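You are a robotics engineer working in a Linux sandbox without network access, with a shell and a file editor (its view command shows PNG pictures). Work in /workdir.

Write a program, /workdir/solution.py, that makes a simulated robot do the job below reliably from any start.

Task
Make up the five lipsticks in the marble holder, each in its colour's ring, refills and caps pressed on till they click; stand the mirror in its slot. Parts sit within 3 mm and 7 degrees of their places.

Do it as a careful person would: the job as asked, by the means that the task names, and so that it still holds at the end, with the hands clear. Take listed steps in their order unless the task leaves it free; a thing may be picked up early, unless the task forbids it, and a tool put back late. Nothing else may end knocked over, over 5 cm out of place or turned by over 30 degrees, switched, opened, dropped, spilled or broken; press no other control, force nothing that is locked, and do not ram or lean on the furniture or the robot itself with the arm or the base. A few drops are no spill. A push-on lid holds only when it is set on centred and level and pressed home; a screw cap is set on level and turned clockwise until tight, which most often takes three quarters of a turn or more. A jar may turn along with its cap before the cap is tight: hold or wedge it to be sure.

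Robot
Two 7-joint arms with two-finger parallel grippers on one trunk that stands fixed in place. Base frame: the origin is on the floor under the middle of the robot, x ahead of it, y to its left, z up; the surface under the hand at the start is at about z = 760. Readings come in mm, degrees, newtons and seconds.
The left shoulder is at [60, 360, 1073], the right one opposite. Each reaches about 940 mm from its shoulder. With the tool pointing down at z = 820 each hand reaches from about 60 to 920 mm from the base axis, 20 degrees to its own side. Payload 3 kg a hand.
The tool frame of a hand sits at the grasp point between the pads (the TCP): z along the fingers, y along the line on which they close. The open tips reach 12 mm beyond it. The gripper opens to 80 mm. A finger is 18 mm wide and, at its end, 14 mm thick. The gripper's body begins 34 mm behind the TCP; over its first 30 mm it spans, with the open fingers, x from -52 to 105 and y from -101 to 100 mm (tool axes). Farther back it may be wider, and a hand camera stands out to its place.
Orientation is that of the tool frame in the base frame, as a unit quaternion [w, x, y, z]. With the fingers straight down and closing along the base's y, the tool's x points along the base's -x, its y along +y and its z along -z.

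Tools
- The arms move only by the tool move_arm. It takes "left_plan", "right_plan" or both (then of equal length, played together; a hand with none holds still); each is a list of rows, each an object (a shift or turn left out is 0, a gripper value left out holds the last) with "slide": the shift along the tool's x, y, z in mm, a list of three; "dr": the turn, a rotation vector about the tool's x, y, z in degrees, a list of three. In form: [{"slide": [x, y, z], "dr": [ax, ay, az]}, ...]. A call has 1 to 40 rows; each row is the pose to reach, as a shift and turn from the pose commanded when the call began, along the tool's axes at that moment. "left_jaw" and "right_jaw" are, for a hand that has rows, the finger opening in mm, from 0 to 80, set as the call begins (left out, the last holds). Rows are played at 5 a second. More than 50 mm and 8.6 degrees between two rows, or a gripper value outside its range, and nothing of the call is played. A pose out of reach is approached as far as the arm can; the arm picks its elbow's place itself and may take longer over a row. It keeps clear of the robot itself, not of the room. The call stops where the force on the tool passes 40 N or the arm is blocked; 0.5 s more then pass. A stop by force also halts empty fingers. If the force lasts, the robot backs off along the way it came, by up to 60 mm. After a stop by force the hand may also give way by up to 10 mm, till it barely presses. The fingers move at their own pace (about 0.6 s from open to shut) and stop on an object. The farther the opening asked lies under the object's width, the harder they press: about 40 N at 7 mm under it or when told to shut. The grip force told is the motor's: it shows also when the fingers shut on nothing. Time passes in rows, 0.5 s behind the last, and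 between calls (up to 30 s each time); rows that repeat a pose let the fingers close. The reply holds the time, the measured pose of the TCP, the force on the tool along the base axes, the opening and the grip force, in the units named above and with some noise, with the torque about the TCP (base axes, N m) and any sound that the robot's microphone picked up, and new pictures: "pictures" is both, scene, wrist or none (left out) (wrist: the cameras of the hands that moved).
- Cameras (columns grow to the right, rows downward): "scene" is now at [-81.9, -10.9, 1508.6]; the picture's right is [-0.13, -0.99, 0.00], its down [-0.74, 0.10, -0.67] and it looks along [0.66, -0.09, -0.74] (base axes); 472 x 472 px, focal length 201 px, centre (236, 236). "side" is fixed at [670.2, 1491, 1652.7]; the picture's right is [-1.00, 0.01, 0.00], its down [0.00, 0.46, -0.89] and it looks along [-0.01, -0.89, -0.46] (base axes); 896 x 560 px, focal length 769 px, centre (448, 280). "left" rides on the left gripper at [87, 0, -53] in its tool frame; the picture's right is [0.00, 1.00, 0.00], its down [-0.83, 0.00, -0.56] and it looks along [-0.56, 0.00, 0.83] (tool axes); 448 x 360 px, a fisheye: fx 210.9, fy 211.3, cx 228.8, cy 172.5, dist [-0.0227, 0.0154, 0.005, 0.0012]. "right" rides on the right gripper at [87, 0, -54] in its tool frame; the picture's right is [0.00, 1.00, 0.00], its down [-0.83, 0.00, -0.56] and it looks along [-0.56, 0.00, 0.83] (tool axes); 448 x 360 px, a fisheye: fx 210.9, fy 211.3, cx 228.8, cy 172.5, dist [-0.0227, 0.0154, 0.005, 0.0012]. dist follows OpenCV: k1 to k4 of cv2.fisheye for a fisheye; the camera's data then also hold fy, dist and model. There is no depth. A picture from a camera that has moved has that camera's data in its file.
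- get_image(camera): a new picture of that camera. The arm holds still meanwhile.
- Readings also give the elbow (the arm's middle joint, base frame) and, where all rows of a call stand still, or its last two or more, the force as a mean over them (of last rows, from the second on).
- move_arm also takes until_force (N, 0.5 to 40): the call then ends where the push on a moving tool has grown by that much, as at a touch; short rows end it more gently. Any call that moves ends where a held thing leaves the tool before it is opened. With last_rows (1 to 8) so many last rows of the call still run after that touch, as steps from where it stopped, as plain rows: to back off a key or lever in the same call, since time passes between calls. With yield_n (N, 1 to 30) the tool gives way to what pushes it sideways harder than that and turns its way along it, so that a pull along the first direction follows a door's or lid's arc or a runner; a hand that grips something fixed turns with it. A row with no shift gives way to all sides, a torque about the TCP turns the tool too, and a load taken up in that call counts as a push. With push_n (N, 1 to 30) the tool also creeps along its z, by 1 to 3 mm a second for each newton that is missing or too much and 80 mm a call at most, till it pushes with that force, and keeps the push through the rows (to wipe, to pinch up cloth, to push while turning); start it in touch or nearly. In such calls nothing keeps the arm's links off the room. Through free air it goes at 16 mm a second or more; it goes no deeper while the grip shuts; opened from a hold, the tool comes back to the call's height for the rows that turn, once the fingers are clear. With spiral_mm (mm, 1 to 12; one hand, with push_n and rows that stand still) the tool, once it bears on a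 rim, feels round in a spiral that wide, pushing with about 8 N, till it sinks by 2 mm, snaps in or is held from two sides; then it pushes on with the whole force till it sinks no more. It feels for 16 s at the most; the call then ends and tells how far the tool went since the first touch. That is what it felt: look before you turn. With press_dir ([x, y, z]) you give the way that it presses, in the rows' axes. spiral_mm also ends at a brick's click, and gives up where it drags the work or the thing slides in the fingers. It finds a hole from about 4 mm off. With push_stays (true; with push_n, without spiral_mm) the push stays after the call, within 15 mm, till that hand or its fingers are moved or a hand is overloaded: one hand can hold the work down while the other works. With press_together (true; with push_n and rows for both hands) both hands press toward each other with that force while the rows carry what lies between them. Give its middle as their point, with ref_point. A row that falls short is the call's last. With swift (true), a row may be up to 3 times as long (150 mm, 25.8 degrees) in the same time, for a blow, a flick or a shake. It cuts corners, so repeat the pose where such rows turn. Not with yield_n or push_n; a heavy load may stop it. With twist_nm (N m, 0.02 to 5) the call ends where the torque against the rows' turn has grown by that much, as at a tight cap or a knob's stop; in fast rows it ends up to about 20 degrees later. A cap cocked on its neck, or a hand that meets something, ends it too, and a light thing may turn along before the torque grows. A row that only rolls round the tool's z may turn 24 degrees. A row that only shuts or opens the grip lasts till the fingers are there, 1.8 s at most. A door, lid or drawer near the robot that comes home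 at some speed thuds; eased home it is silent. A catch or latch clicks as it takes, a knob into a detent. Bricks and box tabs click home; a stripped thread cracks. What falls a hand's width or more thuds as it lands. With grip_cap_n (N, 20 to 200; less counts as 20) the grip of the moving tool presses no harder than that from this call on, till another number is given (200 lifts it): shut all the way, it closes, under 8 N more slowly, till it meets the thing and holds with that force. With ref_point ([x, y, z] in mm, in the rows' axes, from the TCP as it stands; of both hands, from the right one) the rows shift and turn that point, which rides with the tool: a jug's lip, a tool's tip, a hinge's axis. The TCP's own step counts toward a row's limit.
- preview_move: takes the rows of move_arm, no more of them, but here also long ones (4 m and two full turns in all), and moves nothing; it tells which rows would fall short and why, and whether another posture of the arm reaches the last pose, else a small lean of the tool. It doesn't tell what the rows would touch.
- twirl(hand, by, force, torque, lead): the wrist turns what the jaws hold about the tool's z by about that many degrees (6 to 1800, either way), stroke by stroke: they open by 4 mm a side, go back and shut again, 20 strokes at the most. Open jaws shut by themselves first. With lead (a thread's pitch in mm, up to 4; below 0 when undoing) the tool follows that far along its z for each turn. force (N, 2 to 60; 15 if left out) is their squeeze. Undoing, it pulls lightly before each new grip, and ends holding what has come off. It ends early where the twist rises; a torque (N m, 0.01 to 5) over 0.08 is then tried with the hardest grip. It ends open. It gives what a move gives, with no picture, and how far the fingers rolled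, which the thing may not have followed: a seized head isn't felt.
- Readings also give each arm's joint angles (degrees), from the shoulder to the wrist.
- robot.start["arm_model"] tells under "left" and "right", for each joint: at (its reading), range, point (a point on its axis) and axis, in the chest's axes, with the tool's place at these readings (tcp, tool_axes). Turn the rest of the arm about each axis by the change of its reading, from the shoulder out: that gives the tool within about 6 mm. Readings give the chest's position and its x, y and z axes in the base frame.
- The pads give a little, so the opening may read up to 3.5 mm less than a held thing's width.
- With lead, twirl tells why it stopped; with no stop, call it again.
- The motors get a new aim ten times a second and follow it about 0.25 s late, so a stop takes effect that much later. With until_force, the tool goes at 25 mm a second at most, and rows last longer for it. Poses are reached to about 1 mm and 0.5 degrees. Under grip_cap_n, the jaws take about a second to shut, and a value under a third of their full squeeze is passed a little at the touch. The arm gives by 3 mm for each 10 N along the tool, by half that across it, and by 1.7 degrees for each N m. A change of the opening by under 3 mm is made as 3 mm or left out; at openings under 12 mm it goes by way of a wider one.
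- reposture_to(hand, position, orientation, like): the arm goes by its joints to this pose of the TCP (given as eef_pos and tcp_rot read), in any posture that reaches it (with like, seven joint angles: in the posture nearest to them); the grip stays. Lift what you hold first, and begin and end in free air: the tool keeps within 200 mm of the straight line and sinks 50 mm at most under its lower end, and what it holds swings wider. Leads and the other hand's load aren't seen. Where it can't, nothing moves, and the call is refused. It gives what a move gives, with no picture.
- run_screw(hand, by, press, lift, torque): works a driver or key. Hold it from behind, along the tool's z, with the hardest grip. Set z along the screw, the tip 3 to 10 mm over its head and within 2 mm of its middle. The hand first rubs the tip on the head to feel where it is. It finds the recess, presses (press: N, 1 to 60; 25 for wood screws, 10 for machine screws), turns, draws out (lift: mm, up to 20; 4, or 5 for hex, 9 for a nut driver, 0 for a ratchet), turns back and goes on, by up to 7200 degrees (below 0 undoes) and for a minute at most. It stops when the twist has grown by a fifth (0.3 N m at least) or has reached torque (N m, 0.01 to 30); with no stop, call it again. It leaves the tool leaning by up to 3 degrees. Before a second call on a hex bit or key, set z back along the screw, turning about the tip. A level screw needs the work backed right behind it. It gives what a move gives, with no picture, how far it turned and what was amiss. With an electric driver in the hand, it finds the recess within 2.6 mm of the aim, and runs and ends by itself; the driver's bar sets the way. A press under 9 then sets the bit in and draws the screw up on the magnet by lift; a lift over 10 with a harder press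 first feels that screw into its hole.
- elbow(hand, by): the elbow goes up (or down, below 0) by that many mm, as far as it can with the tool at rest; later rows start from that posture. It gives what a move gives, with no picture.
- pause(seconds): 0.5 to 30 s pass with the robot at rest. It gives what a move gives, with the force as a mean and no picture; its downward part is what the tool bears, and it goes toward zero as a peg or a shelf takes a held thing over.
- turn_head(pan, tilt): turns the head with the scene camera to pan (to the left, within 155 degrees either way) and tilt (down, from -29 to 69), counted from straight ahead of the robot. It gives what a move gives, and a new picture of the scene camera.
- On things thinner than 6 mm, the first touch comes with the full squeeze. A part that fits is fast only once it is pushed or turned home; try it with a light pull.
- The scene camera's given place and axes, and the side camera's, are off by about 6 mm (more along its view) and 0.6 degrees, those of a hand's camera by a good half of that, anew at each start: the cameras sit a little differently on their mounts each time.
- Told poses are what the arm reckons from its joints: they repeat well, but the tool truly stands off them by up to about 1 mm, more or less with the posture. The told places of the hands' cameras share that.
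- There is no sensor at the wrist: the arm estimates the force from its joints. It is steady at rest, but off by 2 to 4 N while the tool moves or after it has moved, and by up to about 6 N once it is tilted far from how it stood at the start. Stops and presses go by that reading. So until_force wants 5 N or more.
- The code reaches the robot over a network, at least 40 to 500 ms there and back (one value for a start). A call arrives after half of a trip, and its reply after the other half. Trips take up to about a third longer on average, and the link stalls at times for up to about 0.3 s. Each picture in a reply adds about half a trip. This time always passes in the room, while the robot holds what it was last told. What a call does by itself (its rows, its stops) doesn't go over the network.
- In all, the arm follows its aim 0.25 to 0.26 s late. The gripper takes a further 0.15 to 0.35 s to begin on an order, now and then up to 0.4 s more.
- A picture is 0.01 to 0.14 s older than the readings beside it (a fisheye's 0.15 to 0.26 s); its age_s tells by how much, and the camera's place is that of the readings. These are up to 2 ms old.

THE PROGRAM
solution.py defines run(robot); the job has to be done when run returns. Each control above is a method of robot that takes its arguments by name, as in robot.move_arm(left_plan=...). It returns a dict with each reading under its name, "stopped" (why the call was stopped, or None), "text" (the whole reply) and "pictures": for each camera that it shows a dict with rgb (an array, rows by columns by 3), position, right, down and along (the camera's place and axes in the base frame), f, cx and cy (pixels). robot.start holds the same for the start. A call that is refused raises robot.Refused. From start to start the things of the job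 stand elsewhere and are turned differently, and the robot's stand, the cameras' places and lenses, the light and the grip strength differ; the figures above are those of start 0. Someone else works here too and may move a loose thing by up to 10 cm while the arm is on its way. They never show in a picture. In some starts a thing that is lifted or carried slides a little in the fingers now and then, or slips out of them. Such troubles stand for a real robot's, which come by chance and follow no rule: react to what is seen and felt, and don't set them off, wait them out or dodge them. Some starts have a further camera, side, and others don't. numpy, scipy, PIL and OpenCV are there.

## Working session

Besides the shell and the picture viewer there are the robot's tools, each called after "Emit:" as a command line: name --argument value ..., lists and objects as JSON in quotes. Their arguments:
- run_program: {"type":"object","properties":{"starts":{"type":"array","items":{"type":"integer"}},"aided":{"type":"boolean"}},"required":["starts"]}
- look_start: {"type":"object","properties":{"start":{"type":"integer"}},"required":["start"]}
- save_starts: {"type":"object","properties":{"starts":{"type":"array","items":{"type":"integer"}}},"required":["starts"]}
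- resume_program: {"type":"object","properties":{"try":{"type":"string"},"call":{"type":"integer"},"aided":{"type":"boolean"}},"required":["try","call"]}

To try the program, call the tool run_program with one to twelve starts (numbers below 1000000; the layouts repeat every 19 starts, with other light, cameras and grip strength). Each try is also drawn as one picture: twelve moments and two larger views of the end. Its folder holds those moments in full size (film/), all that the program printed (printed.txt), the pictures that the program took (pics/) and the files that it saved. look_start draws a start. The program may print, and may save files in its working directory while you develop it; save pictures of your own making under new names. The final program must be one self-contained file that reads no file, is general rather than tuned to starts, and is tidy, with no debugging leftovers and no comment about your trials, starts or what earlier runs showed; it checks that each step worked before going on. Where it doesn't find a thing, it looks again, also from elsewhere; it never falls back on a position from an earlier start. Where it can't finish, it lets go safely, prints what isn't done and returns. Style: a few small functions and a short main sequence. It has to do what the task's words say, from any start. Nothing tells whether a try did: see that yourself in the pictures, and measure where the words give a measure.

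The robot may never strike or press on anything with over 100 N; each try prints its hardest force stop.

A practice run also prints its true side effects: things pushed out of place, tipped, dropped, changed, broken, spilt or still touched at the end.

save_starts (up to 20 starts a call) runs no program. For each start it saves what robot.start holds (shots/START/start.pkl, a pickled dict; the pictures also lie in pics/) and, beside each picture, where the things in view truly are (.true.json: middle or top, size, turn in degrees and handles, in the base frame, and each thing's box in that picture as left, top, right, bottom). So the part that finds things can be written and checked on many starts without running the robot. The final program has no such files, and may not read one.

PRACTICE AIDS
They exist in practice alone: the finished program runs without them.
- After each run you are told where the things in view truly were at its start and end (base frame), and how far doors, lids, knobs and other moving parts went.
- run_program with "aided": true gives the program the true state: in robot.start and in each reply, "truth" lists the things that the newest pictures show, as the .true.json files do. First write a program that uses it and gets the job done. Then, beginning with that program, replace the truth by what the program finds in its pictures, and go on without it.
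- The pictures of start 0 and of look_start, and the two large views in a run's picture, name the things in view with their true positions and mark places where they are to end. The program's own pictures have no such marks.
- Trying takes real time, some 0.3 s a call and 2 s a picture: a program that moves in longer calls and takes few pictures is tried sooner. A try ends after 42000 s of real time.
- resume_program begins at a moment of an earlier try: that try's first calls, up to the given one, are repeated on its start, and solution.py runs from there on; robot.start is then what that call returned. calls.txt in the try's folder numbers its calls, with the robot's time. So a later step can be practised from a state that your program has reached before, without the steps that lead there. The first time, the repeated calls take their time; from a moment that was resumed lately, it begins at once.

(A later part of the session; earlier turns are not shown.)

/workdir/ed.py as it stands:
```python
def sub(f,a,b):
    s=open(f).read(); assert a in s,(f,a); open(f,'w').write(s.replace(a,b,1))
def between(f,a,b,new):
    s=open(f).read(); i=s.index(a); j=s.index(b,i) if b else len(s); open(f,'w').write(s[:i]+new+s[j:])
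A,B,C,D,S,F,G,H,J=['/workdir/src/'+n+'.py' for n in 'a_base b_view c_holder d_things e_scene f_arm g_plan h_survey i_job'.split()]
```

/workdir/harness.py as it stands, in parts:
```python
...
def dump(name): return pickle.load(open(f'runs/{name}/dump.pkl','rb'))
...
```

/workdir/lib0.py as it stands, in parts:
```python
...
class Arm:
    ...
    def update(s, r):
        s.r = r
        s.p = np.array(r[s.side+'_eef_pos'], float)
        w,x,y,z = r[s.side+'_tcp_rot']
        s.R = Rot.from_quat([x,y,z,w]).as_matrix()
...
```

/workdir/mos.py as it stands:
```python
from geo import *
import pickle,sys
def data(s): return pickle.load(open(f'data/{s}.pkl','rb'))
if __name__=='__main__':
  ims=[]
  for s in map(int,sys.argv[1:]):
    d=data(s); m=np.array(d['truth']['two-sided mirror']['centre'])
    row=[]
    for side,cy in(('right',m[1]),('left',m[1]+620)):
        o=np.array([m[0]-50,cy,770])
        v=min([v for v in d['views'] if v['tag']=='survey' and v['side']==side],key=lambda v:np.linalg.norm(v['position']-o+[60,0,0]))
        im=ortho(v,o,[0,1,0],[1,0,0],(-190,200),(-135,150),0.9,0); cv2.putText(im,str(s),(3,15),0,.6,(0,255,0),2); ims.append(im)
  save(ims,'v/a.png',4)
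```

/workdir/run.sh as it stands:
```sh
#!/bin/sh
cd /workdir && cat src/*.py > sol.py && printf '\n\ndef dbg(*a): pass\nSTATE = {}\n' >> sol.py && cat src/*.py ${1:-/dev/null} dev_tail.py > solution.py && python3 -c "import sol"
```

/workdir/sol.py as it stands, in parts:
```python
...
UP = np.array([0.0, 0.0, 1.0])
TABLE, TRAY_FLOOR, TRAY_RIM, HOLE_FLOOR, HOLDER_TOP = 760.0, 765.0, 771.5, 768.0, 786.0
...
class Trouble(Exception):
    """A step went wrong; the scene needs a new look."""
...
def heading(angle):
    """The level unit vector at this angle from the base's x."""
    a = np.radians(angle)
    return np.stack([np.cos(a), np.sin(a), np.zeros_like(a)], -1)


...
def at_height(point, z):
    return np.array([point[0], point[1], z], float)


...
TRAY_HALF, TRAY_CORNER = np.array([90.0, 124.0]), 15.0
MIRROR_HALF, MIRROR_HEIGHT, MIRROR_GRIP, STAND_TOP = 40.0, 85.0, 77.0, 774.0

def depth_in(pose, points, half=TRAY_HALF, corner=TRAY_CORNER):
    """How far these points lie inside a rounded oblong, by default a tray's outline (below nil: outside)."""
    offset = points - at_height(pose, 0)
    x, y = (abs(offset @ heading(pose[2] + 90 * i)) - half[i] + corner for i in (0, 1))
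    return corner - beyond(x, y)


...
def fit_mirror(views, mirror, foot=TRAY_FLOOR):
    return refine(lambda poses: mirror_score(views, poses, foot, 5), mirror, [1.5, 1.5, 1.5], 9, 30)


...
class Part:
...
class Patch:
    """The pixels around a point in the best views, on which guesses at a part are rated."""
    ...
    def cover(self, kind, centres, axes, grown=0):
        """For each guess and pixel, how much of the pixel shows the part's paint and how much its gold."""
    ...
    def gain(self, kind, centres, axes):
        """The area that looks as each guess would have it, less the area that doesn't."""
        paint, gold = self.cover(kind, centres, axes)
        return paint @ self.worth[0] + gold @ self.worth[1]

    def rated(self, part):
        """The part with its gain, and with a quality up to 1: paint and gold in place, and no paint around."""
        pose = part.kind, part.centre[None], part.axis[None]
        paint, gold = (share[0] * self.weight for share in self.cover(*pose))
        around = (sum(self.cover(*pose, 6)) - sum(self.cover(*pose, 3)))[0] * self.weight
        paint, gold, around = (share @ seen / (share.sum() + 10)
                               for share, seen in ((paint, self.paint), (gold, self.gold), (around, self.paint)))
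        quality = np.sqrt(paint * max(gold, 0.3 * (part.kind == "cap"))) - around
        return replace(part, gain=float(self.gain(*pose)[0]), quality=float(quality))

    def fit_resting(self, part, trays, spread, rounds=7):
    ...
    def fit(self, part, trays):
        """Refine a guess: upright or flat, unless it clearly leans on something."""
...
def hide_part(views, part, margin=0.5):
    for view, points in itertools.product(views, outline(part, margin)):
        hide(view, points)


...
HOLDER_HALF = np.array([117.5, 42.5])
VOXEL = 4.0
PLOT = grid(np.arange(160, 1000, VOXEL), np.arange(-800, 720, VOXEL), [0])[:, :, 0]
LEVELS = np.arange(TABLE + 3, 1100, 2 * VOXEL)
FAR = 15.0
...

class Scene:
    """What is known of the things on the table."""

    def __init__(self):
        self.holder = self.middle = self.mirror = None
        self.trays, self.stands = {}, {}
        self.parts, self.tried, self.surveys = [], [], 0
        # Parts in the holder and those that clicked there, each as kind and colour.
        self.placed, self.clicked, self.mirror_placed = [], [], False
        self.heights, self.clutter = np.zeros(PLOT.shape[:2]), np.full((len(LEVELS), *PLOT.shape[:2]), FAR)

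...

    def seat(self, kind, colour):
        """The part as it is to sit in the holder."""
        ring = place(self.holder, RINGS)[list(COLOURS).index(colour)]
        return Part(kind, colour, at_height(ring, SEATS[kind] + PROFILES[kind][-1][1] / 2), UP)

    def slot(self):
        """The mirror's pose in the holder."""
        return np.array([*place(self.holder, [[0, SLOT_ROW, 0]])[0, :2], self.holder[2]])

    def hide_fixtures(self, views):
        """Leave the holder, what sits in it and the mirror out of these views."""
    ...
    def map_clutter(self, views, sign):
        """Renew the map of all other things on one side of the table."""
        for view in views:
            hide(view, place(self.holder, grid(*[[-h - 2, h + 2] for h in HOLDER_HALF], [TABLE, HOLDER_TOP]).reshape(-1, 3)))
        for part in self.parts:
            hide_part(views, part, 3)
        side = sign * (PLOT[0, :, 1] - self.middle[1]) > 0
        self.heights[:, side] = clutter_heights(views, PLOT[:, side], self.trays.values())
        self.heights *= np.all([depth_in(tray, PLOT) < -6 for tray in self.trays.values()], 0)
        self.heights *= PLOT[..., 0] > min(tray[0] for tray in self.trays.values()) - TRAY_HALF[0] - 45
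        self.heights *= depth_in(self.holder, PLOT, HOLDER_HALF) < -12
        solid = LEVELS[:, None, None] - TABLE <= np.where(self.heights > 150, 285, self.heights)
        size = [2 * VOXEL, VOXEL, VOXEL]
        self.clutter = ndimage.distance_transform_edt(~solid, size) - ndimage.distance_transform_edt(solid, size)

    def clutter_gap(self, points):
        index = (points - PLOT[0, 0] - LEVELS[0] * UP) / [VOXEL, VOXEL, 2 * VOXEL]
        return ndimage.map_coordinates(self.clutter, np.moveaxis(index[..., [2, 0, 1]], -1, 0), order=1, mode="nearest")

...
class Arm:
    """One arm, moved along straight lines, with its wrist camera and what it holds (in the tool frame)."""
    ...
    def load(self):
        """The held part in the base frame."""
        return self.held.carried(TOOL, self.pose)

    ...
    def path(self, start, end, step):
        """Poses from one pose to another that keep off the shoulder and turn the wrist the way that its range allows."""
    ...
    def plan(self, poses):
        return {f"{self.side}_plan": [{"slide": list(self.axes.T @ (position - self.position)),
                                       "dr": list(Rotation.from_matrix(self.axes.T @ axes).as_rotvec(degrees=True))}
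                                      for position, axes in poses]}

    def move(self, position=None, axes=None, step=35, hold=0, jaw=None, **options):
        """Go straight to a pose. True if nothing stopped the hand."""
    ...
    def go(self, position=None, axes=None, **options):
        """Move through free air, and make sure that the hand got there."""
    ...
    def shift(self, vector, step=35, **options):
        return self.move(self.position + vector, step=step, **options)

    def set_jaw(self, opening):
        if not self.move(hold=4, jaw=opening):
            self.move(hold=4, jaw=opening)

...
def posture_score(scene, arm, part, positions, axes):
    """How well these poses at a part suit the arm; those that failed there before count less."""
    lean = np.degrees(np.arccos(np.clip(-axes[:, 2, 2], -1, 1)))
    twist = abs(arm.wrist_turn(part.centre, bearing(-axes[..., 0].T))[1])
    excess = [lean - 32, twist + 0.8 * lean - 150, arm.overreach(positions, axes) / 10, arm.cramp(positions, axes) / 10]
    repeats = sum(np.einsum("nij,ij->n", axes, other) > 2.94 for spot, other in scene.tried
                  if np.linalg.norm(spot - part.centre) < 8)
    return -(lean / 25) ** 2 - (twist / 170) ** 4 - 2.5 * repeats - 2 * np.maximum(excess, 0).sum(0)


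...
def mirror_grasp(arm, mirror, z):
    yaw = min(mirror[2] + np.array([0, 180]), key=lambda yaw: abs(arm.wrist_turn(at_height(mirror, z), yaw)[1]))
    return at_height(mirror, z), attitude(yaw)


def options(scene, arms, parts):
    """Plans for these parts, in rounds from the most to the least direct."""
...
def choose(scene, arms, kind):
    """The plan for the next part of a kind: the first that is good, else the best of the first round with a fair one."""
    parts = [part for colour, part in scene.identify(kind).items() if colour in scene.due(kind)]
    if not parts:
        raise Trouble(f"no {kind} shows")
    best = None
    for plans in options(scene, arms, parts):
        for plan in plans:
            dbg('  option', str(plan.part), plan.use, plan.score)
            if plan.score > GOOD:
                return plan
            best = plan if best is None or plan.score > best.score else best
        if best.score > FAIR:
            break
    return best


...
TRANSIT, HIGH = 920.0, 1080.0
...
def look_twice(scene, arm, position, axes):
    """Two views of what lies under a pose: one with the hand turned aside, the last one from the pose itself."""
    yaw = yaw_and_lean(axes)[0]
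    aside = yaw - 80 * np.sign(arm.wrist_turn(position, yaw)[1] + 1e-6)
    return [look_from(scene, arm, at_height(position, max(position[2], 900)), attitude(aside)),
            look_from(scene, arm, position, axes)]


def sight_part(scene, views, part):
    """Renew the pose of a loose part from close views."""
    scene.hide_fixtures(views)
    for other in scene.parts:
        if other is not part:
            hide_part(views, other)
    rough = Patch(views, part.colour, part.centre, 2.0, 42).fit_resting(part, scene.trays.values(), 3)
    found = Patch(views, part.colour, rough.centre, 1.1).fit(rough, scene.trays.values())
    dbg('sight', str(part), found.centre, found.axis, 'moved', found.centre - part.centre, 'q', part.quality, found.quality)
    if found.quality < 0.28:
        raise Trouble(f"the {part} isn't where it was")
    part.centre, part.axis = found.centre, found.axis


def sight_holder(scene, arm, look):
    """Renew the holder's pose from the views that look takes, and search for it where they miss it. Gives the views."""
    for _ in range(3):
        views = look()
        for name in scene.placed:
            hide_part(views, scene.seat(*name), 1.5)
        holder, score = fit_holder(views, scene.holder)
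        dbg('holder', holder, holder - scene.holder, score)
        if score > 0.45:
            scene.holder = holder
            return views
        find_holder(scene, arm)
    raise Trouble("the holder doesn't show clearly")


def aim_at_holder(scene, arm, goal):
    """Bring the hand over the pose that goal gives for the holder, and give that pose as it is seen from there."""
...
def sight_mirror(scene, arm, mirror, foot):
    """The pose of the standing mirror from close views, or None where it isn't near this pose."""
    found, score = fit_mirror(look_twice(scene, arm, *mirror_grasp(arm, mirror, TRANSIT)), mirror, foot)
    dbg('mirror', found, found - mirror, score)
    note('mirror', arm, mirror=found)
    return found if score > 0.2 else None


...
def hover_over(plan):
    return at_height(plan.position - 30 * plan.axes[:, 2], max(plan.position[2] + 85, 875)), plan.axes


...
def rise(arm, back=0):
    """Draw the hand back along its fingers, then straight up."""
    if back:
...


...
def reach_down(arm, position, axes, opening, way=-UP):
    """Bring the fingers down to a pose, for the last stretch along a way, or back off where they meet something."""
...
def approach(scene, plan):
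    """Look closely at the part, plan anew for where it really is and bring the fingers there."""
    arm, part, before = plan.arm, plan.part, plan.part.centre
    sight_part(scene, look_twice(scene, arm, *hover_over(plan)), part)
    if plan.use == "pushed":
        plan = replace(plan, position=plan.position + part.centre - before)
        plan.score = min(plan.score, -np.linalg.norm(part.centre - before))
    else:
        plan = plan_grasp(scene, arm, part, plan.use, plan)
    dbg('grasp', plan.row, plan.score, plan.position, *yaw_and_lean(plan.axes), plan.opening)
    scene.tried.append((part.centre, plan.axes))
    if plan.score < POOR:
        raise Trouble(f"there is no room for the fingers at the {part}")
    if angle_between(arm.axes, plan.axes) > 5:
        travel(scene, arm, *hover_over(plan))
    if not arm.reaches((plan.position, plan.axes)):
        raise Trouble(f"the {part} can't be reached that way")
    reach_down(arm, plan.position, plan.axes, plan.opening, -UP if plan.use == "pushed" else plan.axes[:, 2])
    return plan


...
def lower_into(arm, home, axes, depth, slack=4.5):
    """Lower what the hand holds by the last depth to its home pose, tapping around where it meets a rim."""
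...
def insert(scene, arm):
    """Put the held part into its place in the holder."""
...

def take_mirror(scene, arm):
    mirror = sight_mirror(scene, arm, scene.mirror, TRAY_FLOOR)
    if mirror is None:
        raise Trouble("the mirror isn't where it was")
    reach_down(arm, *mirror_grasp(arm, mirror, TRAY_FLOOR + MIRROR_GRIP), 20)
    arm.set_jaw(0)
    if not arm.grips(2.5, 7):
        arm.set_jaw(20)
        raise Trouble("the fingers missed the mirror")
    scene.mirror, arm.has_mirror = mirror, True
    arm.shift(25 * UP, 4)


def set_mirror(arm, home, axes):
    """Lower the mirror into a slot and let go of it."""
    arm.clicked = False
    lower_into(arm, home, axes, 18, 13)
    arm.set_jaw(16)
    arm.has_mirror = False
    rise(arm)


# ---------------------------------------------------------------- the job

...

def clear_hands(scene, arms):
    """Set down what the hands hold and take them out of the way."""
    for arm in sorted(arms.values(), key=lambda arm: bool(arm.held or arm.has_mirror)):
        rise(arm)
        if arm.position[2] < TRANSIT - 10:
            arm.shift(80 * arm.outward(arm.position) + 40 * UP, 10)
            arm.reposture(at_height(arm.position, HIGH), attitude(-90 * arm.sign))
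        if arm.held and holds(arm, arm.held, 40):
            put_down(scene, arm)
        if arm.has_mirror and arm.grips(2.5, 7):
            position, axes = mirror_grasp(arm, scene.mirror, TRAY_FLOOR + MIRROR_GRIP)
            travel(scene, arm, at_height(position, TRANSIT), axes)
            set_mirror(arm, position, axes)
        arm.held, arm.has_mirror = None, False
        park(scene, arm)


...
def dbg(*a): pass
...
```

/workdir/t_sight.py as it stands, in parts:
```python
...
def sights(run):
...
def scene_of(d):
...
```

```bash
cd /workdir && cat t_sight.py t_met.py lg3.py; ls runs | tail -30; cat t_mem.py; cat harness.py
```

```text
from harness import *
import re
def nums(s): return [np.array(x.split(),float) for x in re.findall(r'\[([^\]]*)\]',s)]
def sights(run):
    d=dump(run); L=open(f'runs/{run}/log.txt').read().split('\n'); pics=[]
    for k,l in enumerate(L):
        if l.startswith('snapshot'): sc=d['state']['scenes'][int(l.split()[1])]
        pics+=list(map(int,re.findall(r'pic(\d+)',l)))
        if l.startswith('sight'):
            c,a,moved=nums(l); w=l.split(); side=d['pics'][pics[-1]]['side']
            def V(pics=pics[-2:],side=side):
                eye=Eye(); eye.mount,eye.white=d['state'][side]
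                return [View(d['pics'][i],eye,d['pics'][i]['opening']) for i in pics]
            yield dict(run=run,line=k,pics=pics[-2:],part=Part(w[2],w[1],c,unit(a)),before=c-moved,q=float(w[-1]),V=V,sc=sc,after=L[k+1:k+16])
def scene_of(d):
    sc=Scene(); vars(sc).update({k:v for k,v in d.items() if k not in('heights',)}); sc.parts=[Part(**p) for p in d['parts']]; return sc
def crop(v,part,R=40,maps=True,k=3):
    x,y=map(int,v.project(part.centre)); ims=[v.picture['rgb']]
    if maps: ims.append((np.dstack([v.looks(part.colour),v.looks('gold'),0.5*(1-v.free)])*255).astype(np.uint8))
    out=[]
    for im in ims:
        im=cv2.resize(cv2.getRectSubPix(im,(2*R,2*R),(x,y)),None,fx=k,fy=k,interpolation=cv2.INTER_CUBIC)
        out.append(im)
    for pts in outline(part,0):
        px=(np.stack(v.project(pts),-1)-[x,y]+R)*k; cv2.polylines(out[-1],[cv2.convexHull(px.astype(np.int32))],True,(255,255,255),1)
    return out
if __name__=='__main__':
    ims=[]
    for a in sys.argv[1:]:
        run,kind,colour,n=a.split(':')
        s=[s for s in sights(run) if s['part'].kind==kind and s['part'].colour==colour][int(n)]
        print(a,s['pics'],s['q'],s['part'].centre,s['part'].axis)
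        for v in s['V'](): ims+=crop(v,s['part'])
    geo.save(ims,'v/a.png',4 if len(ims)<=8 else 8)
from harness import *
import re
for run in sys.argv[1:]:
    d=dump(run); L=open(f'runs/{run}/log.txt').read().split('\n'); pics=[]
    for k,l in enumerate(L):
        if l.startswith('snapshot'): sc=d['state']['scenes'][int(l.split()[1])]
        pics+=list(map(int,re.findall(r'pic(\d+)',l)))
        if l.startswith('sight'): sight=l
        if l.startswith('grasp'): g=l; g0=k
        if 'met something' in l:
            nums=lambda s:[np.array(x.split(),float) for x in re.findall(r'\[([^\]]*)\]',s)]
            row,pos,lean=nums(g); w=g.replace('[',' ').replace(']',' ').split(); op=float(w[-1]); yaw=float(w[-4])
            axes=attitude(yaw,lean); side=d['pics'][pics[-1]]['side']; tray=sc['trays'][side]
            tips=in_base(pos,axes,mirrored(TIP+[0,op/2,0]))
            print(run,pics[-2:],sight[:90],'\n ',g,'\n  tip depth',np.round(depth_in(tray,tips),1),np.round(tips[:,2],1))
            for x in L[g0+2:k-2]: print(x[:90])
import sys,re
# one short line per try: notable things only
for name in sys.argv[1:]:
    out=[]; taps=[]; cur=''; n=0; first=0
    def flush():
        global n,first
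        if taps:
            n+=1; first+=len(taps)==1
            if len(taps)>1: out.append(f'{cur} {len(taps)} taps '+' '.join(taps[:3])+' .. '+taps[-1]+' '+held)
        taps.clear()
    held=''
    for l in open(f'runs/{name}/log.txt'):
        l=re.sub(r'\s+',' ',l.strip()).replace('[ ','[').replace(' ]',']')
        if l.startswith('=='):
            flush(); w=l.split()+['']*5; cur=f'{w[1]} {w[2]} {w[3]} {w[4][:1]} {w[5]}'
            if w[3] in('pushed',) or w[5] and float(w[5])<-4.5: out.append(cur)
        elif l.startswith('in giver'):
            v=[float(x) for x in l[10:l.index(']')].split()]
            if max(map(abs,v))>4 or float(l.split()[-1])<.4: out.append(cur+' '+l)
        elif l.startswith('held'):
            held=l[l.index('slid'):l.index('free')] if 'free' in l else l[l.index('slid'):]
            v=[float(x) for x in held[6:held.index(']')].split()]
            if abs(v[2])>5 or abs(v[1])>1.5 or float(held.split()[-1])<.45: out.append(cur+' '+held)
        elif l.startswith('tap'): taps.append(l[4:l.index(']')+1])
        elif l.startswith('seated') and 'case' not in l and 'False' in l: out.append(cur+' NO CLICK')
        elif l.startswith('TROUBLE'): flush(); out.append(cur+' !'+l[8:70])
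        elif l.startswith('lean') or l.startswith('hang'): out.append(l)
    flush(); print('---',name,f'{first}/{n} first tap'); print('\n'.join(o[:210] for o in out[:14]))
014_start17
014_start18
015_start6
015_start9
016_start15
016_start2
016_start6
016_start9
017_start6
018_start6
019_start1
019_start15
019_start18
019_start2
019_start6
019_start9
020_start19
020_start22
020_start23
020_start24
020_start26
020_start27
020_start29
020_start30
020_start31
020_start32
020_start33
020_start34
021_start30
021_start33
from harness import *
import tracemalloc,resource
V,H,T=views_of(0,'right')
sc=Scene(); sc.holder=sc.middle=H
def m(tag): print(tag,[round(x/1e6) for x in tracemalloc.get_traced_memory()],resource.getrusage(0).ru_maxrss//1000, round(time.process_time(),1)); tracemalloc.reset_peak()
tracemalloc.start(); m('0')
cells = grid(np.arange(250, 900, CELL), H[1] + np.sort(-np.arange(0, 620, CELL)), [0])[:, :, 0]
search_holder(V[:2]); m('holder')
tray,_=search_tray(V,cells); sc.trays['right']=tray; m('tray')
sc.mirror,_=search_mirror(V,cells); m('mirror')
sc.hide_fixtures(V); sc.parts=find_parts(V,cells,depth_in(tray,cells)>-130,[tray]); m('parts')
sc.stands['right']=search_stands(V,tray); m('stands')
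sc.map_clutter(V,-1); m('clutter')
class R: start=pickle.load(open('shots/0/start.pkl','rb'))
a=Arm(R,'right'); plan_grasp(sc,a,sc.parts[0],'moved'); m('grasp')
plan_pushes(sc,a,[p for p in sc.parts if abs(p.axis[2])<.5][0]); m('push')
from sol import *
from mos import data
import time,pickle,sys,geo
np.set_printoptions(suppress=True,linewidth=200)
def dump(name): return pickle.load(open(f'runs/{name}/dump.pkl','rb'))
def views_of(s,side):
    d=dump(f'{13 if s<10 else 14:03d}_start{s}'); eye=Eye(); eye.mount,eye.white,H=d['state'][side]
    P=[p for p in d['pics'] if p['side']==side][-11:]
    return [View(p,eye,p['opening']) for p in P[:1]+P[4:]],H,data(s)['truth']
def cam(v): return dict(v.picture,position=v.origin,right=v.axes[0],down=v.axes[1],along=v.axes[2])
def starts(): return list(map(int,sys.argv[1:])) or range(19)
```

```bash
cd /workdir && grep -h TILT runs/021*/log.txt; python3 lg3.py 020_start30 020_start33 | cut -c1-200 | head -80
```

```text
TILT A open 4 [ 1.96  1.72 -0.5 ] 15.8
TILT A up 6 [ 2.96  1.72 -0.5 ] 15.8
TILT A open 0 [-0.28  0.33 -0.5 ] 16.1
TILT A up 0 [-0.28  0.33 -0.5 ] 16.1
TILT A open 0 [-0.28  0.33  0.5 ] 16.1
TILT A up 0 [-0.28  0.33  0.5 ] 16.1
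TILT B open 0 [-0.28 -0.67  0.5 ] 16.1
TILT B up 0 [-0.28 -0.67 -0.5 ] 16.1
TILT B open 0 [-0.28  0.33 -0.5 ] 16.1
TILT B up 0 [-0.28  0.33 -0.5 ] 16.1
TILT C open 0 [-0.28 -0.67  0.5 ] 16.1
TILT C narrow 0 [-0.28 -0.67 -0.5 ] 9.9
TILT C up 0 [-0.28 -0.67 -0.5 ] 9.9
TILT C open 0 [-0.28  0.33  0.5 ] 16.1
TILT C narrow 0 [-0.28  0.33 -0.5 ] 9.9
TILT C up 0 [-0.28  0.33 -0.5 ] 9.9
TILT D narrow 0 [ 0.72  0.33 -0.5 ] 9.9
TILT D up 0 [ 0.72  0.33 -0.5 ] 9.9
TILT D narrow 2 [-1.28  0.33  0.5 ] 9.9
TILT D up 0 [-0.28 -0.67 -0.5 ] 9.9
TILT A open 0 [-0.28  0.33 -0.5 ] 16.1
TILT A up 0 [-0.28  0.33 -0.5 ] 16.1
TILT C open 0 [ 0.72  0.33 -0.5 ] 16.1
TILT C narrow 0 [ 0.72  0.33 -0.5 ] 9.9
TILT C up 0 [ 0.72  0.33 -0.5 ] 9.9
--- 020_start30 10/27 first tap
red case in l -0.81 !the left hand was stopped: stopped in row 9 (left hand): the h
pink case in r -1.03 3 taps [0.9 0.08 14.87] [1.2 0.18 14.84] [0.06 -0.02 -0.22] .. [0.06 -0.02 -0.22] slid [-0.01 0.82 0.11] 0.72 
purple case in r -0.73 !the purple case isn't where it was
red case passed l -0.28 3 taps [0.39 -0.06 14.91] [-0.51 -0.06 15.81] [0.41 0.34 -0.09] .. [0.41 0.34 -0.09] slid [0. 0.92 1.] 0.8 
pink refill passed l -1.32 !the pink refill slipped
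pink refill passed l -1.41 slid [-0. 1.57 0.31] 0.78 
red cap passed l -0.58 3 taps [-0.04 -0.99 27.52] [-0.35 0.51 26.52] [-0.17 -0.69 1.02] .. [-0.17 -0.69 1.02] slid [-0. 0.95 1.23] 0.62 
orange cap passed l -0.27 3 taps [-0.83 0.1 28.56] [-1.13 -0.2 28.96] [0.55 -0.2 2.17] .. [0.55 -0.2 2.17] slid [0. 1.11 0.8] 0.75 
brown cap passed l -1.08 3 taps [-0.16 -1.27 29.54] [-0.76 0.13 29.14] [0.15 0.33 2.75] .. [0.15 0.33 2.75] slid [-0. 0.65 -0.6] 0.79 
purple cap moved r -20.64
purple cap moved r -20.64 !there is no room for the fingers at the purple cap
purple cap moved r -5.99
purple cap passed r -3.4 3 taps [0.61 0.47 28.04] [-1.48 0.57 29.64] [0.59 -0.73 2.24] .. [0.59 -0.73 2.24] slid [0. 0.23 -1.62] 0.7 
mirror     !the mirror doesn't show in its slot
--- 020_start33 11/34 first tap
red case in l -0.69 2 taps [-0.33 -0.11 13.98] [-0.76 -0.07 -1.12] .. [-0.76 -0.07 -1.12] slid [-0. 0.39 1.22] 0.77 
brown case in l -0.75 3 taps [0.13 0.16 13.99] [-0.71 -0.27 13.89] [0.11 -0.54 -1.21] .. [0.11 -0.54 -1.21] slid [0. 0.55 1.51] 0.86 
pink case in r -3.58 7 taps [-2.88 0.53 13.87] [-2.98 0.03 14.25] [-1.75 0.01 15.46] .. [-0.47 0.62 -0.64] slid [0.17 -0.83 1.04] 0.81 
purple refill moved l -3.56 !the fingers missed the purple refill
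pink cap passed r -1.51 2 taps [-0.88 0.32 26.72] [-0.92 0.42 0.22] .. [-0.92 0.42 0.22] slid [-0. 0.7 2.37] 0.66 
mirror     2 taps [-0.45 0.12 17.3] [-0.46 0.02 0.2] .. [-0.46 0.02 0.2] slid [0.01 -0.75 2.76] 0.66 
mirror     !the mirror doesn't show in its slot
mirror     !the mirror isn't where it was
mirror     24 taps [0.28 -0.39 16.2] [-0.61 -0.29 16.3] [0.29 -0.29 16.] .. [-2.97 -0.75 15.7] slid [0.01 -0.75 2.76] 0.66 
mirror     !it doesn't go in
mirror     24 taps [-0.71 -0.94 19.5] [-0.48 0.35 19.5] [0.78 -0.07 19.3] .. [-2.93 -1.13 19.1] slid [0.01 -0.75 2.76] 0.66 
mirror     !it doesn't go in
mirror     24 taps [-0.51 0.05 19.1] [-0.51 0.05 19.2] [1.09 -0. 19.] .. [-2.31 -0.89 18.9] slid [0.01 -0.75 2.76] 0.66 
mirror     !it doesn't go in
```

```bash
cd /workdir && export OMP_NUM_THREADS=1 OPENBLAS_NUM_THREADS=1 && grep -l slipped runs/*/log.txt; for f in $(grep -l "slipped" runs/*/log.txt); do echo $f; grep -n -E "^==|slipped" $f | grep -B1 -n slipped | cut -c1-100; done
cat > /tmp/e1.py <<'EOF'
import sys; sys.path.insert(0,'/workdir')
from ed import *
sub(D,'''    def rated(self, part):
        """The part with its gain, and with a quality up to 1: paint and gold in place, and no paint around."""
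        pose = part.kind, part.centre[None], part.axis[None]
        paint, gold = (share[0] * self.weight for share in self.cover(*pose))
        around = (sum(self.cover(*pose, 6)) - sum(self.cover(*pose, 3)))[0] * self.weight
        paint, gold, around = (share @ seen / (share.sum() + 10)
                               for share, seen in ((paint, self.paint), (gold, self.gold), (around, self.paint)))
        quality = np.sqrt(paint * max(gold, 0.3 * (part.kind == "cap"))) - around
        return replace(part, gain=float(self.gain(*pose)[0]), quality=float(quality))
''','''    def shares(self, part):
        """How much of the part's paint and of its gold shows in place, and how much paint shows around it."""
        pose = part.kind, part.centre[None], part.axis[None]
        paint, gold = (share[0] * self.weight for share in self.cover(*pose))
        around = (sum(self.cover(*pose, 6)) - sum(self.cover(*pose, 3)))[0] * self.weight
        return [share @ seen / (share.sum() + 10) for share, seen in ((paint, self.paint), (gold, self.gold), (around, self.paint))]

    def rated(self, part):
        """The part with its gain, and with a quality up to 1."""
        paint, gold, around = self.shares(part)
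        quality = np.sqrt(paint * max(gold, 0.3 * (part.kind == "cap"))) - around
        return replace(part, gain=float(self.gain(part.kind, part.centre[None], part.axis[None])[0]), quality=float(quality))
''')
sub(H,'''    found = Patch(views, part.colour, rough.centre, 1.1).fit(rough, scene.trays.values())
    dbg('sight', str(part), found.centre, found.axis, 'moved', found.centre - part.centre, 'q', part.quality, found.quality)
    if found.quality < 0.28:
''','''    patch = Patch(views, part.colour, rough.centre, 1.1)
    found = patch.fit(rough, scene.trays.values())
    # From close above, an upright wall may mirror the tray, so that only the gold shows well.
    gold = patch.shares(found)[1] * (found.axis[2] > 0.9)
    dbg('sight', str(part), found.centre, found.axis, 'moved', found.centre - part.centre, 'q', part.quality, gold, found.quality)
    if found.quality < 0.28 and gold < 0.5:
''')
EOF
python3 /tmp/e1.py && ./run.sh && cat > t_gold.py <<'EOF'
from t_sight import *
for run in sys.argv[1:]:
    for s in sights(run):
        p=s['part']
        if p.axis[2]>.9 and (s['q']<.45):
            V=s['V'](); sc=scene_of(s['sc']); sc.hide_fixtures(V)
            for o in sc.parts:
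                if np.linalg.norm(o.centre-s['before'])>12: hide_part(V,o)
            print(run,p,p.centre.round(1),'moved',(p.centre-s['before']).round(1),s['q'],np.round(Patch(V,p.colour,p.centre,1.1).shares(p),2))
EOF
python3 t_gold.py 020_start22 020_start27 020_start31 020_start30 020_start33 020_start34 020_start26 020_start29 | awk '!s[$1 $2 $3]++ || s[$1 $2 $3]<4'
```

```text
runs/020_start30/log.txt
runs/020_start30/log.txt
16-689:== pink refill passed left -1.32 None
17:703:TROUBLE the pink refill slipped
020_start22 pink case [ 409.2 -527.1  780.5] moved [-0.  -2.1  0. ] 0.36 [0.76 0.17 0.  ]
020_start22 purple case [ 496.8 -489.2  785.5] moved [0.9 0.2 0.9] 0.34 [0.35 0.33 0.  ]
020_start22 purple case [ 554.5 -495.2  785.5] moved [1.1 1.9 0. ] 0.22 [0.15 0.33 0.  ]
020_start22 purple case [ 554.2 -495.4  785.5] moved [0.9 1.6 0. ] 0.24 [ 0.15  0.4  -0.  ]
020_start27 purple case [ 485.8 -406.8  785.5] moved [0.3 0.  0. ] 0.26 [0.11 0.6  0.  ]
020_start27 purple case [ 485.9 -407.   785.5] moved [0.3 0.3 0. ] 0.22 [0.08 0.64 0.  ]
020_start27 purple case [ 485.6 -407.1  785.5] moved [0.3 0.2 0. ] 0.2 [0.06 0.65 0.  ]
020_start31 purple case [ 581.1 -325.2  785.5] moved [0.2 0.3 0. ] 0.0 [0.   0.64 0.  ]
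020_start31 purple case [ 581.  -325.2  785.5] moved [0.1 0.2 0. ] 0.0 [0.   0.62 0.  ]
020_start31 purple case [ 581.5 -325.3  785.5] moved [ 0.2 -0.3  0. ] 0.0 [0.   0.61 0.  ]
020_start30 pink case [ 639.1 -387.3  785.5] moved [-0.2 -0.1  0. ] 0.39 [ 0.47  0.33 -0.  ]
020_start30 purple case [ 606.1 -191.7  780.5] moved [-0.3  1.6  0. ] 0.27 [0.1  0.71 0.  ]
020_start30 purple case [ 606.  -192.   780.5] moved [-1.   0.6  0. ] 0.29 [0.12 0.69 0.  ]
020_start34 purple case [ 487.9 -195.7  785.5] moved [0.1 0.4 0. ] 0.35 [0.17 0.7  0.  ]
020_start26 pink case [ 467.  -314.2  785.5] moved [ 0.4 -1.1  0. ] 0.39 [0.32 0.48 0.  ]
020_start29 purple case [ 485.4 -481.7  785.5] moved [ 0.4 -1.1  0. ] 0.44 [0.45 0.44 0.  ]
```

```bash
cd /workdir && export OMP_NUM_THREADS=1 OPENBLAS_NUM_THREADS=1 && python3 t_sight.py 020_start22:case:purple:0 020_start22:case:purple:1 020_start22:case:pink:0 020_start31:case:purple:0; python3 lg3.py 020_start22 | cut -c1-150; grep -i "purple.*case\|case.*purple" runs/020_start22/*.txt | head -20 | cut -c1-200
```

```text
020_start22:case:purple:0 [46, 47] 0.57 [ 556.63 -540.19  785.5 ] [0. 0. 1.]
020_start22:case:purple:1 [48, 49] 0.34 [ 496.83 -489.25  785.5 ] [0. 0. 1.]
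020_start22:case:pink:0 [31, 32] 0.36 [ 409.25 -527.1   780.5 ] [0. 0. 1.]
020_start31:case:purple:0 [41, 42] 0.0 [ 581.12 -325.21  785.5 ] [0. 0. 1.]
--- 020_start22 10/13 first tap
pink case in r -0.69 2 taps [-0.76 -0.63 15.74] [-0.46 0.01 -0.16] .. [-0.46 0.01 -0.16] slid [-0. 0.05 0.16] 0.83 
purple case in r -0.89 !the fingers missed the purple case
purple case in r -2.12 !the purple case isn't where it was
purple case in r -2.04 !the purple case isn't where it was
purple case in r -2.09 !the purple case isn't where it was
purple case in r -2.1 !the purple case isn't where it was
purple case in r -2.04 !the purple case isn't where it was
purple case in r -2.14 !the purple case isn't where it was
purple case in r -2.07 !the purple case isn't where it was
purple case in r -2.21 !the purple case isn't where it was
purple case in r -2.11 !the purple case isn't where it was
red refill pushed r -2.15
red cap passed l -1.61 2 taps [0.08 -0.38 26.96] [-0.74 -0.15 -0.14] .. [-0.74 -0.15 -0.14] slid [0. -0.57 1.11] 0.7 
orange cap passed l -1.57 2 taps [-0.23 -0.06 26.74] [-1.28 -0.31 0.54] .. [-1.28 -0.31 0.54] slid [-0. -0.23 1.02] 0.66 
runs/020_start22/log.txt:    purple case [ 555.65 -541.08  785.5 ] [0. 0. 1.] 0.54 [0.39 0.37]
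runs/020_start22/log.txt:  option purple case in -7.64
runs/020_start22/log.txt:  option purple case in -7.64
runs/020_start22/log.txt:  option purple case moved -2.81
runs/020_start22/log.txt:== purple case moved right -2.81 None
runs/020_start22/log.txt:sight purple case [ 556.63 -540.19  785.5 ] [0. 0. 1.] moved [0.98 0.89 0.  ] q 0.54 0.57
runs/020_start22/log.txt:  option purple case in -0.89
runs/020_start22/log.txt:== purple case in right -0.89 None
runs/020_start22/log.txt:sight purple case [ 496.83 -489.25  785.5 ] [0. 0. 1.] moved [0.92 0.21 0.92] q 0.54 0.34
runs/020_start22/log.txt:TROUBLE the fingers missed the purple case
runs/020_start22/log.txt:    purple case [ 553.36 -497.12  785.5 ] [0. 0. 1.] 0.5 [0.39 0.39]
runs/020_start22/log.txt:  option purple case in -2.12
runs/020_start22/log.txt:== purple case in right -2.12 None
runs/020_start22/log.txt:sight purple case [ 554.49 -495.23  785.5 ] [0. 0. 1.] moved [1.13 1.89 0.  ] q 0.5 0.22
runs/020_start22/log.txt:TROUBLE the purple case isn't where it was
runs/020_start22/log.txt:    purple case [ 553.31 -497.01  785.5 ] [0. 0. 1.] 0.45 [0.39 0.38]
runs/020_start22/log.txt:  option purple case in -2.04
runs/020_start22/log.txt:== purple case in right -2.04 None
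runs/020_start22/log.txt:sight purple case [ 554.16 -495.44  785.5 ] [0. 0. 1.] moved [0.86 1.57 0.  ] q 0.45 0.24
runs/020_start22/log.txt:TROUBLE the purple case isn't where it was
```

View /workdir/v/a.png

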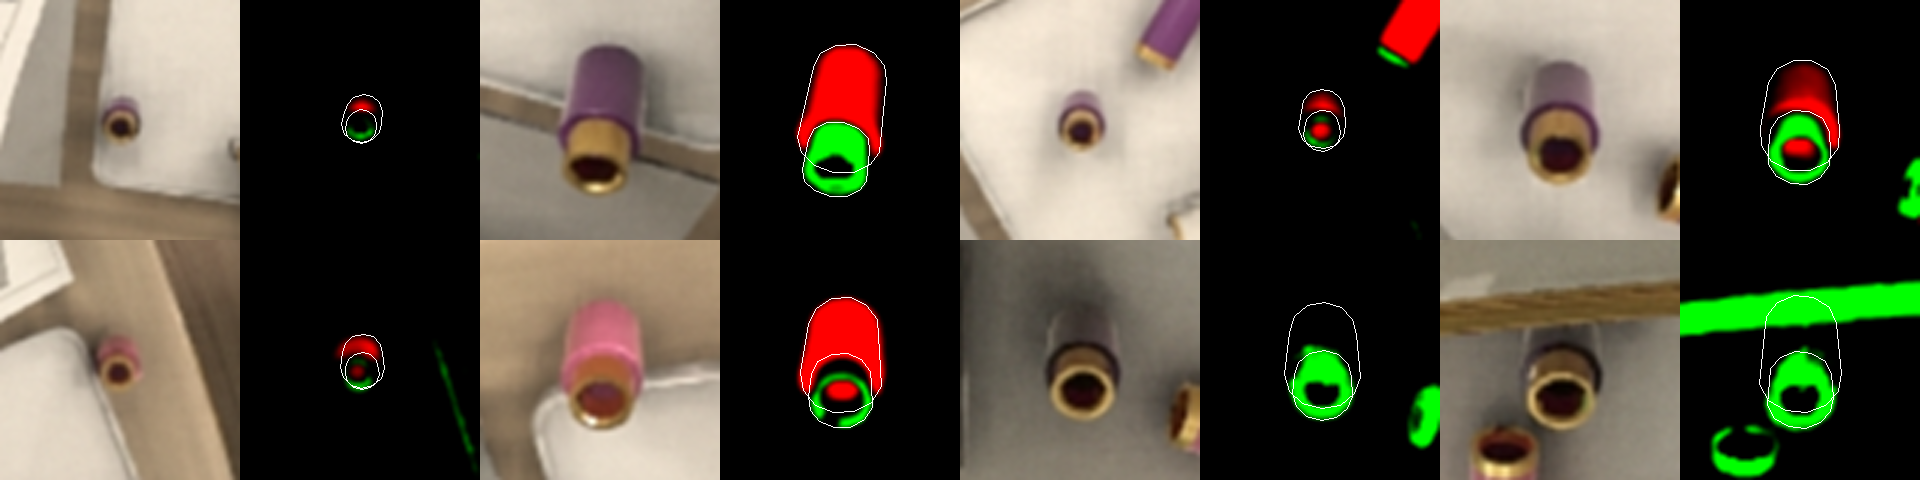

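```bash
cd /workdir && export OMP_NUM_THREADS=1 OPENBLAS_NUM_THREADS=1 && cat > /tmp/e2.py <<'EOF'
import sys; sys.path.insert(0,'/workdir')
from ed import *
between(H,'''    # From close above, an upright wall''','''def sight_holder''','''    paint, gold, around = patch.shares(found)
    dbg('sight', str(part), found.centre, found.axis, 'moved', found.centre - part.centre, 'q', part.quality, paint, gold, found.quality)
    # From close above, an upright wall may mirror the tray, so that little but the gold shows.
    if found.quality > 0.28 or (found.axis[2] > 0.9 and paint + gold - 2 * around > 0.35):
        part.centre, part.axis = found.centre, found.axis
        return True
    return False


''')
sub(H,'''"""Renew the pose of a loose part from close views."""''','''"""Renew the pose of a loose part from close views. True if they show it."""''')
sub(J,'''    sight_part(scene, look_twice(scene, arm, *hover_over(plan)), part)
''','''    if not sight_part(scene, look_twice(scene, arm, *hover_over(plan)), part) and len(scene.tries_at(part)) < 2:
        scene.tried.append((part.centre, plan.axes))
        raise Trouble(f"the {part} isn't where it was")
''')
sub(S,'''    def seat(self, kind, colour):''','''    def tries_at(self, part):
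        """The tool's axes in the earlier tries at a part where it is now."""
        return [axes for spot, axes in self.tried if np.linalg.norm(spot - part.centre) < 8]

    def seat(self, kind, colour):''')
sub(G,'''> 2.94 for spot, other in scene.tried
                  if np.linalg.norm(spot - part.centre) < 8)''','''> 2.94 for other in scene.tries_at(part))''')
sub(G,'''    best = None
    for plans in options(scene, arms, parts):''','''    best = None
    for plans in options(scene, arms, sorted(parts, key=lambda part: len(scene.tries_at(part)))):''')
EOF
python3 /tmp/e2.py && ./run.sh && python3 t_mem.py
```

```text
0 [0, 0] 183 0.6
holder [10, 21] 192 0.9
tray [15, 52] 226 1.8
mirror [21, 50] 226 2.6
parts [98, 148] 321 11.4
stands [98, 103] 321 11.5
clutter [126, 297] 498 13.0
grasp [129, 177] 498 14.4
push [129, 214] 498 17.5
```

```bash
cd /workdir && export OMP_NUM_THREADS=1 OPENBLAS_NUM_THREADS=1 && cat > /tmp/e3.py <<'EOF'
import sys; sys.path.insert(0,'/workdir')
from ed import *
between(S,'''        solid = LEVELS[:, None, None] - TABLE <=''','''    def clutter_gap''','''        self.clutter = gaps_around(TABLE + np.where(self.heights > 150, 285, self.heights))

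''')
sub(S,'''class Scene:''','''def gaps_around(tops):
    """At each level and cell, the distance from things with these tops (below nil: within them)."""
    def across(mask):
        return VOXEL * cv2.distanceTransform(mask.astype(np.uint8), cv2.DIST_L2, cv2.DIST_MASK_PRECISE).clip(0, 99)
    outside = np.array([across(tops < z) for z in LEVELS])
    drops = (LEVELS - LEVELS[0]).astype(np.float32)[:, None, None]
    return np.array([np.hypot(outside[:i + 1], drops[i::-1]).min(0)
                     - np.minimum(across(tops >= z), 2 * VOXEL * (1 + np.maximum(tops - z, 0) // (2 * VOXEL)))
                     for i, z in enumerate(LEVELS)], np.float32)


class Scene:''')
sub(S,'np.full((len(LEVELS), *PLOT.shape[:2]), FAR)','np.full((len(LEVELS), *PLOT.shape[:2]), FAR, np.float32)')
EOF
python3 /tmp/e3.py && ./run.sh && python3 t_mem.py && cat > /tmp/t.py <<'EOF'
import sys; sys.path.insert(0,'/workdir')
from harness import *
d=dump('020_start26')['state']['scenes'][0]; h=d['heights'].astype(float)
solid = LEVELS[:, None, None] - TABLE <= np.where(h > 150, 285, h)
a=ndimage.distance_transform_edt(~solid, [8, 4, 4]) - ndimage.distance_transform_edt(solid, [8, 4, 4])
t=time.time(); b=gaps_around(TABLE+np.where(h>150,285,h)); print(time.time()-t,b.dtype)
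m=a<100; print(abs(a-b)[m].max(), b.max(), b.min(), a.min())
EOF
python3 /tmp/t.py
cat > dev_restore.py <<'EOF'


def restore(robot, name, index):
    import pickle
    state = pickle.load(open(f'/workdir/runs/{name}/dump.pkl', 'rb'))['state']
    scene, arms = Scene(), {side: Arm(robot, side) for side in ("left", "right")}
    vars(scene).update(state['scenes'][index])
    scene.parts = [Part(**p) for p in scene.parts]
    scene.heights = scene.heights.astype(float)
    scene.clutter = gaps_around(TABLE + np.where(scene.heights > 150, 285, scene.heights))
    for side, arm in arms.items():
        arm.eye.mount, arm.eye.white = state[side]
    return scene, arms
EOF
```

```text
0 [0, 0] 170 0.6
holder [10, 21] 178 0.9
tray [15, 52] 213 1.8
mirror [21, 50] 213 2.6
parts [98, 148] 308 11.4
stands [98, 103] 308 11.5
clutter [112, 154] 308 12.9
grasp [115, 162] 319 14.3
push [115, 197] 373 17.3
0.48624682426452637 float32
191.50757749752935 396.0 -217.80725 -181.37254478007415
```

```bash
cd /workdir && export OMP_NUM_THREADS=1 OPENBLAS_NUM_THREADS=1 && cat >> /tmp/t.py <<'EOF'
e=abs(a-b)*m; i=np.unravel_index(e.argmax(),e.shape); print(i,a[i],b[i],h[i[1:]])
for lo,hi in ((-200,-20),(-20,0),(0,30),(30,100)): k=(a>lo)&(a<=hi); print(lo,hi,abs(a-b)[k].max(),(abs(a-b)[k]>1).mean())
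EOF
python3 /tmp/t.py
```

```text
0.5561923980712891 float32
191.50757749752935 396.0 -217.80725 -181.37254478007415
(np.int64(10), np.int64(209), np.int64(342)) -16.492422502470642 -208.0 203.0
-200 -20 190.4423640458014 0.28466694483673555
-20 0 191.50757749752935 0.055182238643829644
0 30 1.5097527032992275e-06 0.0
30 100 7.365792939140192e-06 0.0
```

```bash
cd /workdir && export OMP_NUM_THREADS=1 OPENBLAS_NUM_THREADS=1 && cat > /tmp/e4.py <<'EOF'
import sys; sys.path.insert(0,'/workdir')
from ed import *
sub(D,'40.0, 85.0, 77.0, 774.0','40.0, 85.0, 72.0, 774.0')
between(J,'def set_mirror','# ---------------------------------------------------------------- the job','''def steady_mirror(arm):
    """Leave the mirror so little play that it can't tip, let it settle and draw the fingers off it."""
    arm.set_jaw(9)
    arm.move(hold=6)
    arm.shift(30 * UP, 3)
    rise(arm)


def set_mirror(arm, home, axes, aside):
    """Lower the mirror into a slot and let go of it; a touch on the rim, that far aside, tells how low it hangs."""
    arm.go(home + aside + 45 * UP, axes, step=10)
    arm.go(home + aside + 40 * UP, axes)
    if arm.move(home + aside + 10 * UP, step=2, until_force=7):
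        rise(arm)
        raise Trouble("the mirror doesn't meet the slot's rim")
    dbg('hang', arm.position - home)
    home, arm.clicked = at_height(home, arm.position[2] - 18), False
    arm.shift(6 * UP, 3)
    lower_into(arm, home, axes, 18, 9)
    arm.has_mirror = False
    steady_mirror(arm)


def straighten_mirror(scene, arm):
    """See that the mirror stands upright in its slot, and nudge it there where it leans."""
    for _ in range(4):
        position, axes = aim_at_holder(scene, arm, lambda: mirror_grasp(arm, scene.slot(), HOLE_FLOOR + MIRROR_HEIGHT - 5))
        mirror = sight_mirror(scene, arm, scene.slot(), HOLE_FLOOR)
        off = np.inf if mirror is None else np.linalg.norm((mirror - scene.slot())[:2])
        if off < 2.5:
            return
        if off > 11:
            break
        reach_down(arm, position, axes, 27)
        steady_mirror(arm)
    raise Trouble("the mirror doesn't show upright in its slot")


''')
between(J,'''    take_mirror(scene, arm)
    set_mirror(''','''def clear_hands''','''    if depth_in(scene.holder, at_height(scene.mirror, 0), HOLDER_HALF) < 0:
        take_mirror(scene, arm)
        home, axes = aim_at_holder(scene, arm, lambda: mirror_grasp(arm, scene.slot(), HOLE_FLOOR + MIRROR_GRIP))
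        set_mirror(arm, home, axes, 6.5 * heading(scene.holder[2] + 90))
        scene.mirror = scene.slot()
    straighten_mirror(scene, arm)
    scene.mirror_placed = True


''')
sub(J,"            set_mirror(arm, position, axes)\n","            set_mirror(arm, position, axes, 6 * axes[:, 1])\n")
sub(H,'''    found, score = fit_mirror(look_twice(scene, arm, *mirror_grasp(arm, mirror, TRANSIT)), mirror, foot)
''','''    views = look_twice(scene, arm, *mirror_grasp(arm, mirror, TRANSIT))
    found, score = max((fit_mirror(views, mirror + k * heading(mirror[2] + 90), foot) for k in (-6, 0, 6)), key=lambda fit: fit[1])
''')
EOF
python3 /tmp/e4.py && ./run.sh && grep -h "^mirror\|== mirror" runs/020_start{26,29,34,30,33}/log.txt | cut -c1-120; cat runs/020_start26/*.true.json 2>/dev/null | head -5; ls runs/020_start26; python3 - <<'EOF'
import json
for t in json.load(open('/workdir/shots/0/pics/000_scene.true.json')): print(t)
EOF
```

```text
mirror [604.6  519.    87.91] 0.09
mirror [ 518.38 -281.27   90.09] 0.43
mirror [ 518.39 -281.17   90.06] 0.43
== mirror
mirror [ 518.51 -280.94   89.84] [ 0.12  0.23 -0.23] 0.61
mirror [478.47  43.27 274.15] [-4.69  0.92  1.15] 0.49
mirror [690.49 407.04  94.18] 0.06
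mirror [ 567.45 -429.74   89.71] 0.35
mirror [689.14 407.99  92.  ] 0.06
mirror [ 567.35 -430.26   89.98] 0.42
mirror [696.36 408.46  97.39] 0.05
mirror [ 567.45 -429.74   89.33] 0.37
mirror [692.26 404.21  96.21] 0.06
mirror [ 567.25 -429.79   89.47] 0.4
== mirror
mirror [ 567.49 -429.49   89.79] [0.23 0.3  0.32] 0.57
mirror [ 543.09 -110.56  257.56] [-0.72 -0.99  0.27] 0.62
mirror [626.03 544.4   90.9 ] 0.06
mirror [ 464.67 -297.03   85.79] 0.42
mirror [592.61 509.09  94.56] 0.06
mirror [ 464.22 -297.35   85.91] 0.38
mirror [600.02 509.87  95.2 ] 0.04
mirror [560.13 517.96   1.16] 0.06
mirror [ 464.96 -295.23   85.8 ] 0.39
== mirror
mirror [ 465.31 -295.67   86.13] [ 0.35 -0.44  0.32] 0.53
mirror [401.55  -3.18  82.01] [0.47 0.38 0.16] 0.53
mirror [412.36 415.46 142.03] 0.12
mirror [ 717.76 -331.54   90.37] 0.45
mirror [516.16  44.4   91.2 ] 0.11
mirror [ 717.84 -331.61   90.15] 0.4
mirror [321.67 465.26 158.48] 0.13
mirror [ 718.23 -331.22   90.17] 0.41
mirror [380.29 427.67 141.62] 0.13
mirror [ 718.07 -331.6    90.25] 0.42
mirror [787.41 528.92 116.24] 0.07
mirror [ 718.03 -331.28   90.09] 0.41
== mirror
mirror [ 717.51 -331.18   90.04] [-0.53  0.09 -0.05] 0.63
mirror [619.16 -37.1   91.33] [ 3.22 -1.6   2.29] 0.03
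mirror [607.01 -11.23  89.11] 0.15
mirror [607.23 -42.05  89.09] 0.26
== mirror
mirror [607.38 -37.91  87.66] [ 0.15  4.14 -1.43] 0.4
mirror [362.34 572.81  89.04] 0.18
mirror [ 568.19 -280.14   89.94] 0.43
mirror [361.01 584.57  89.69] 0.16
mirror [ 568.29 -280.11   89.57] 0.42
== mirror
mirror [ 568.38 -279.42   90.08] [0.1  0.69 0.52] 0.65
mirror [442.37  66.2   82.92] [-8.    0.47 -0.55] 0.42
mirror [449.7  100.04  79.5 ] 0.17
mirror [441.85  61.16  82.86] 0.24
== mirror
mirror [ 570.24 -279.26   90.68] [1.85 0.16 0.59] 0.0
mirror [448.04  91.91  79.39] 0.18
mirror [441.89  59.19  82.45] 0.26
== mirror
mirror [441.7   57.48  84.57] [-0.19 -1.7   2.12] 0.43
calls.txt
dump.pkl
film
film.png
log.txt
pics
printed.txt
solution.py
time_s
things
```

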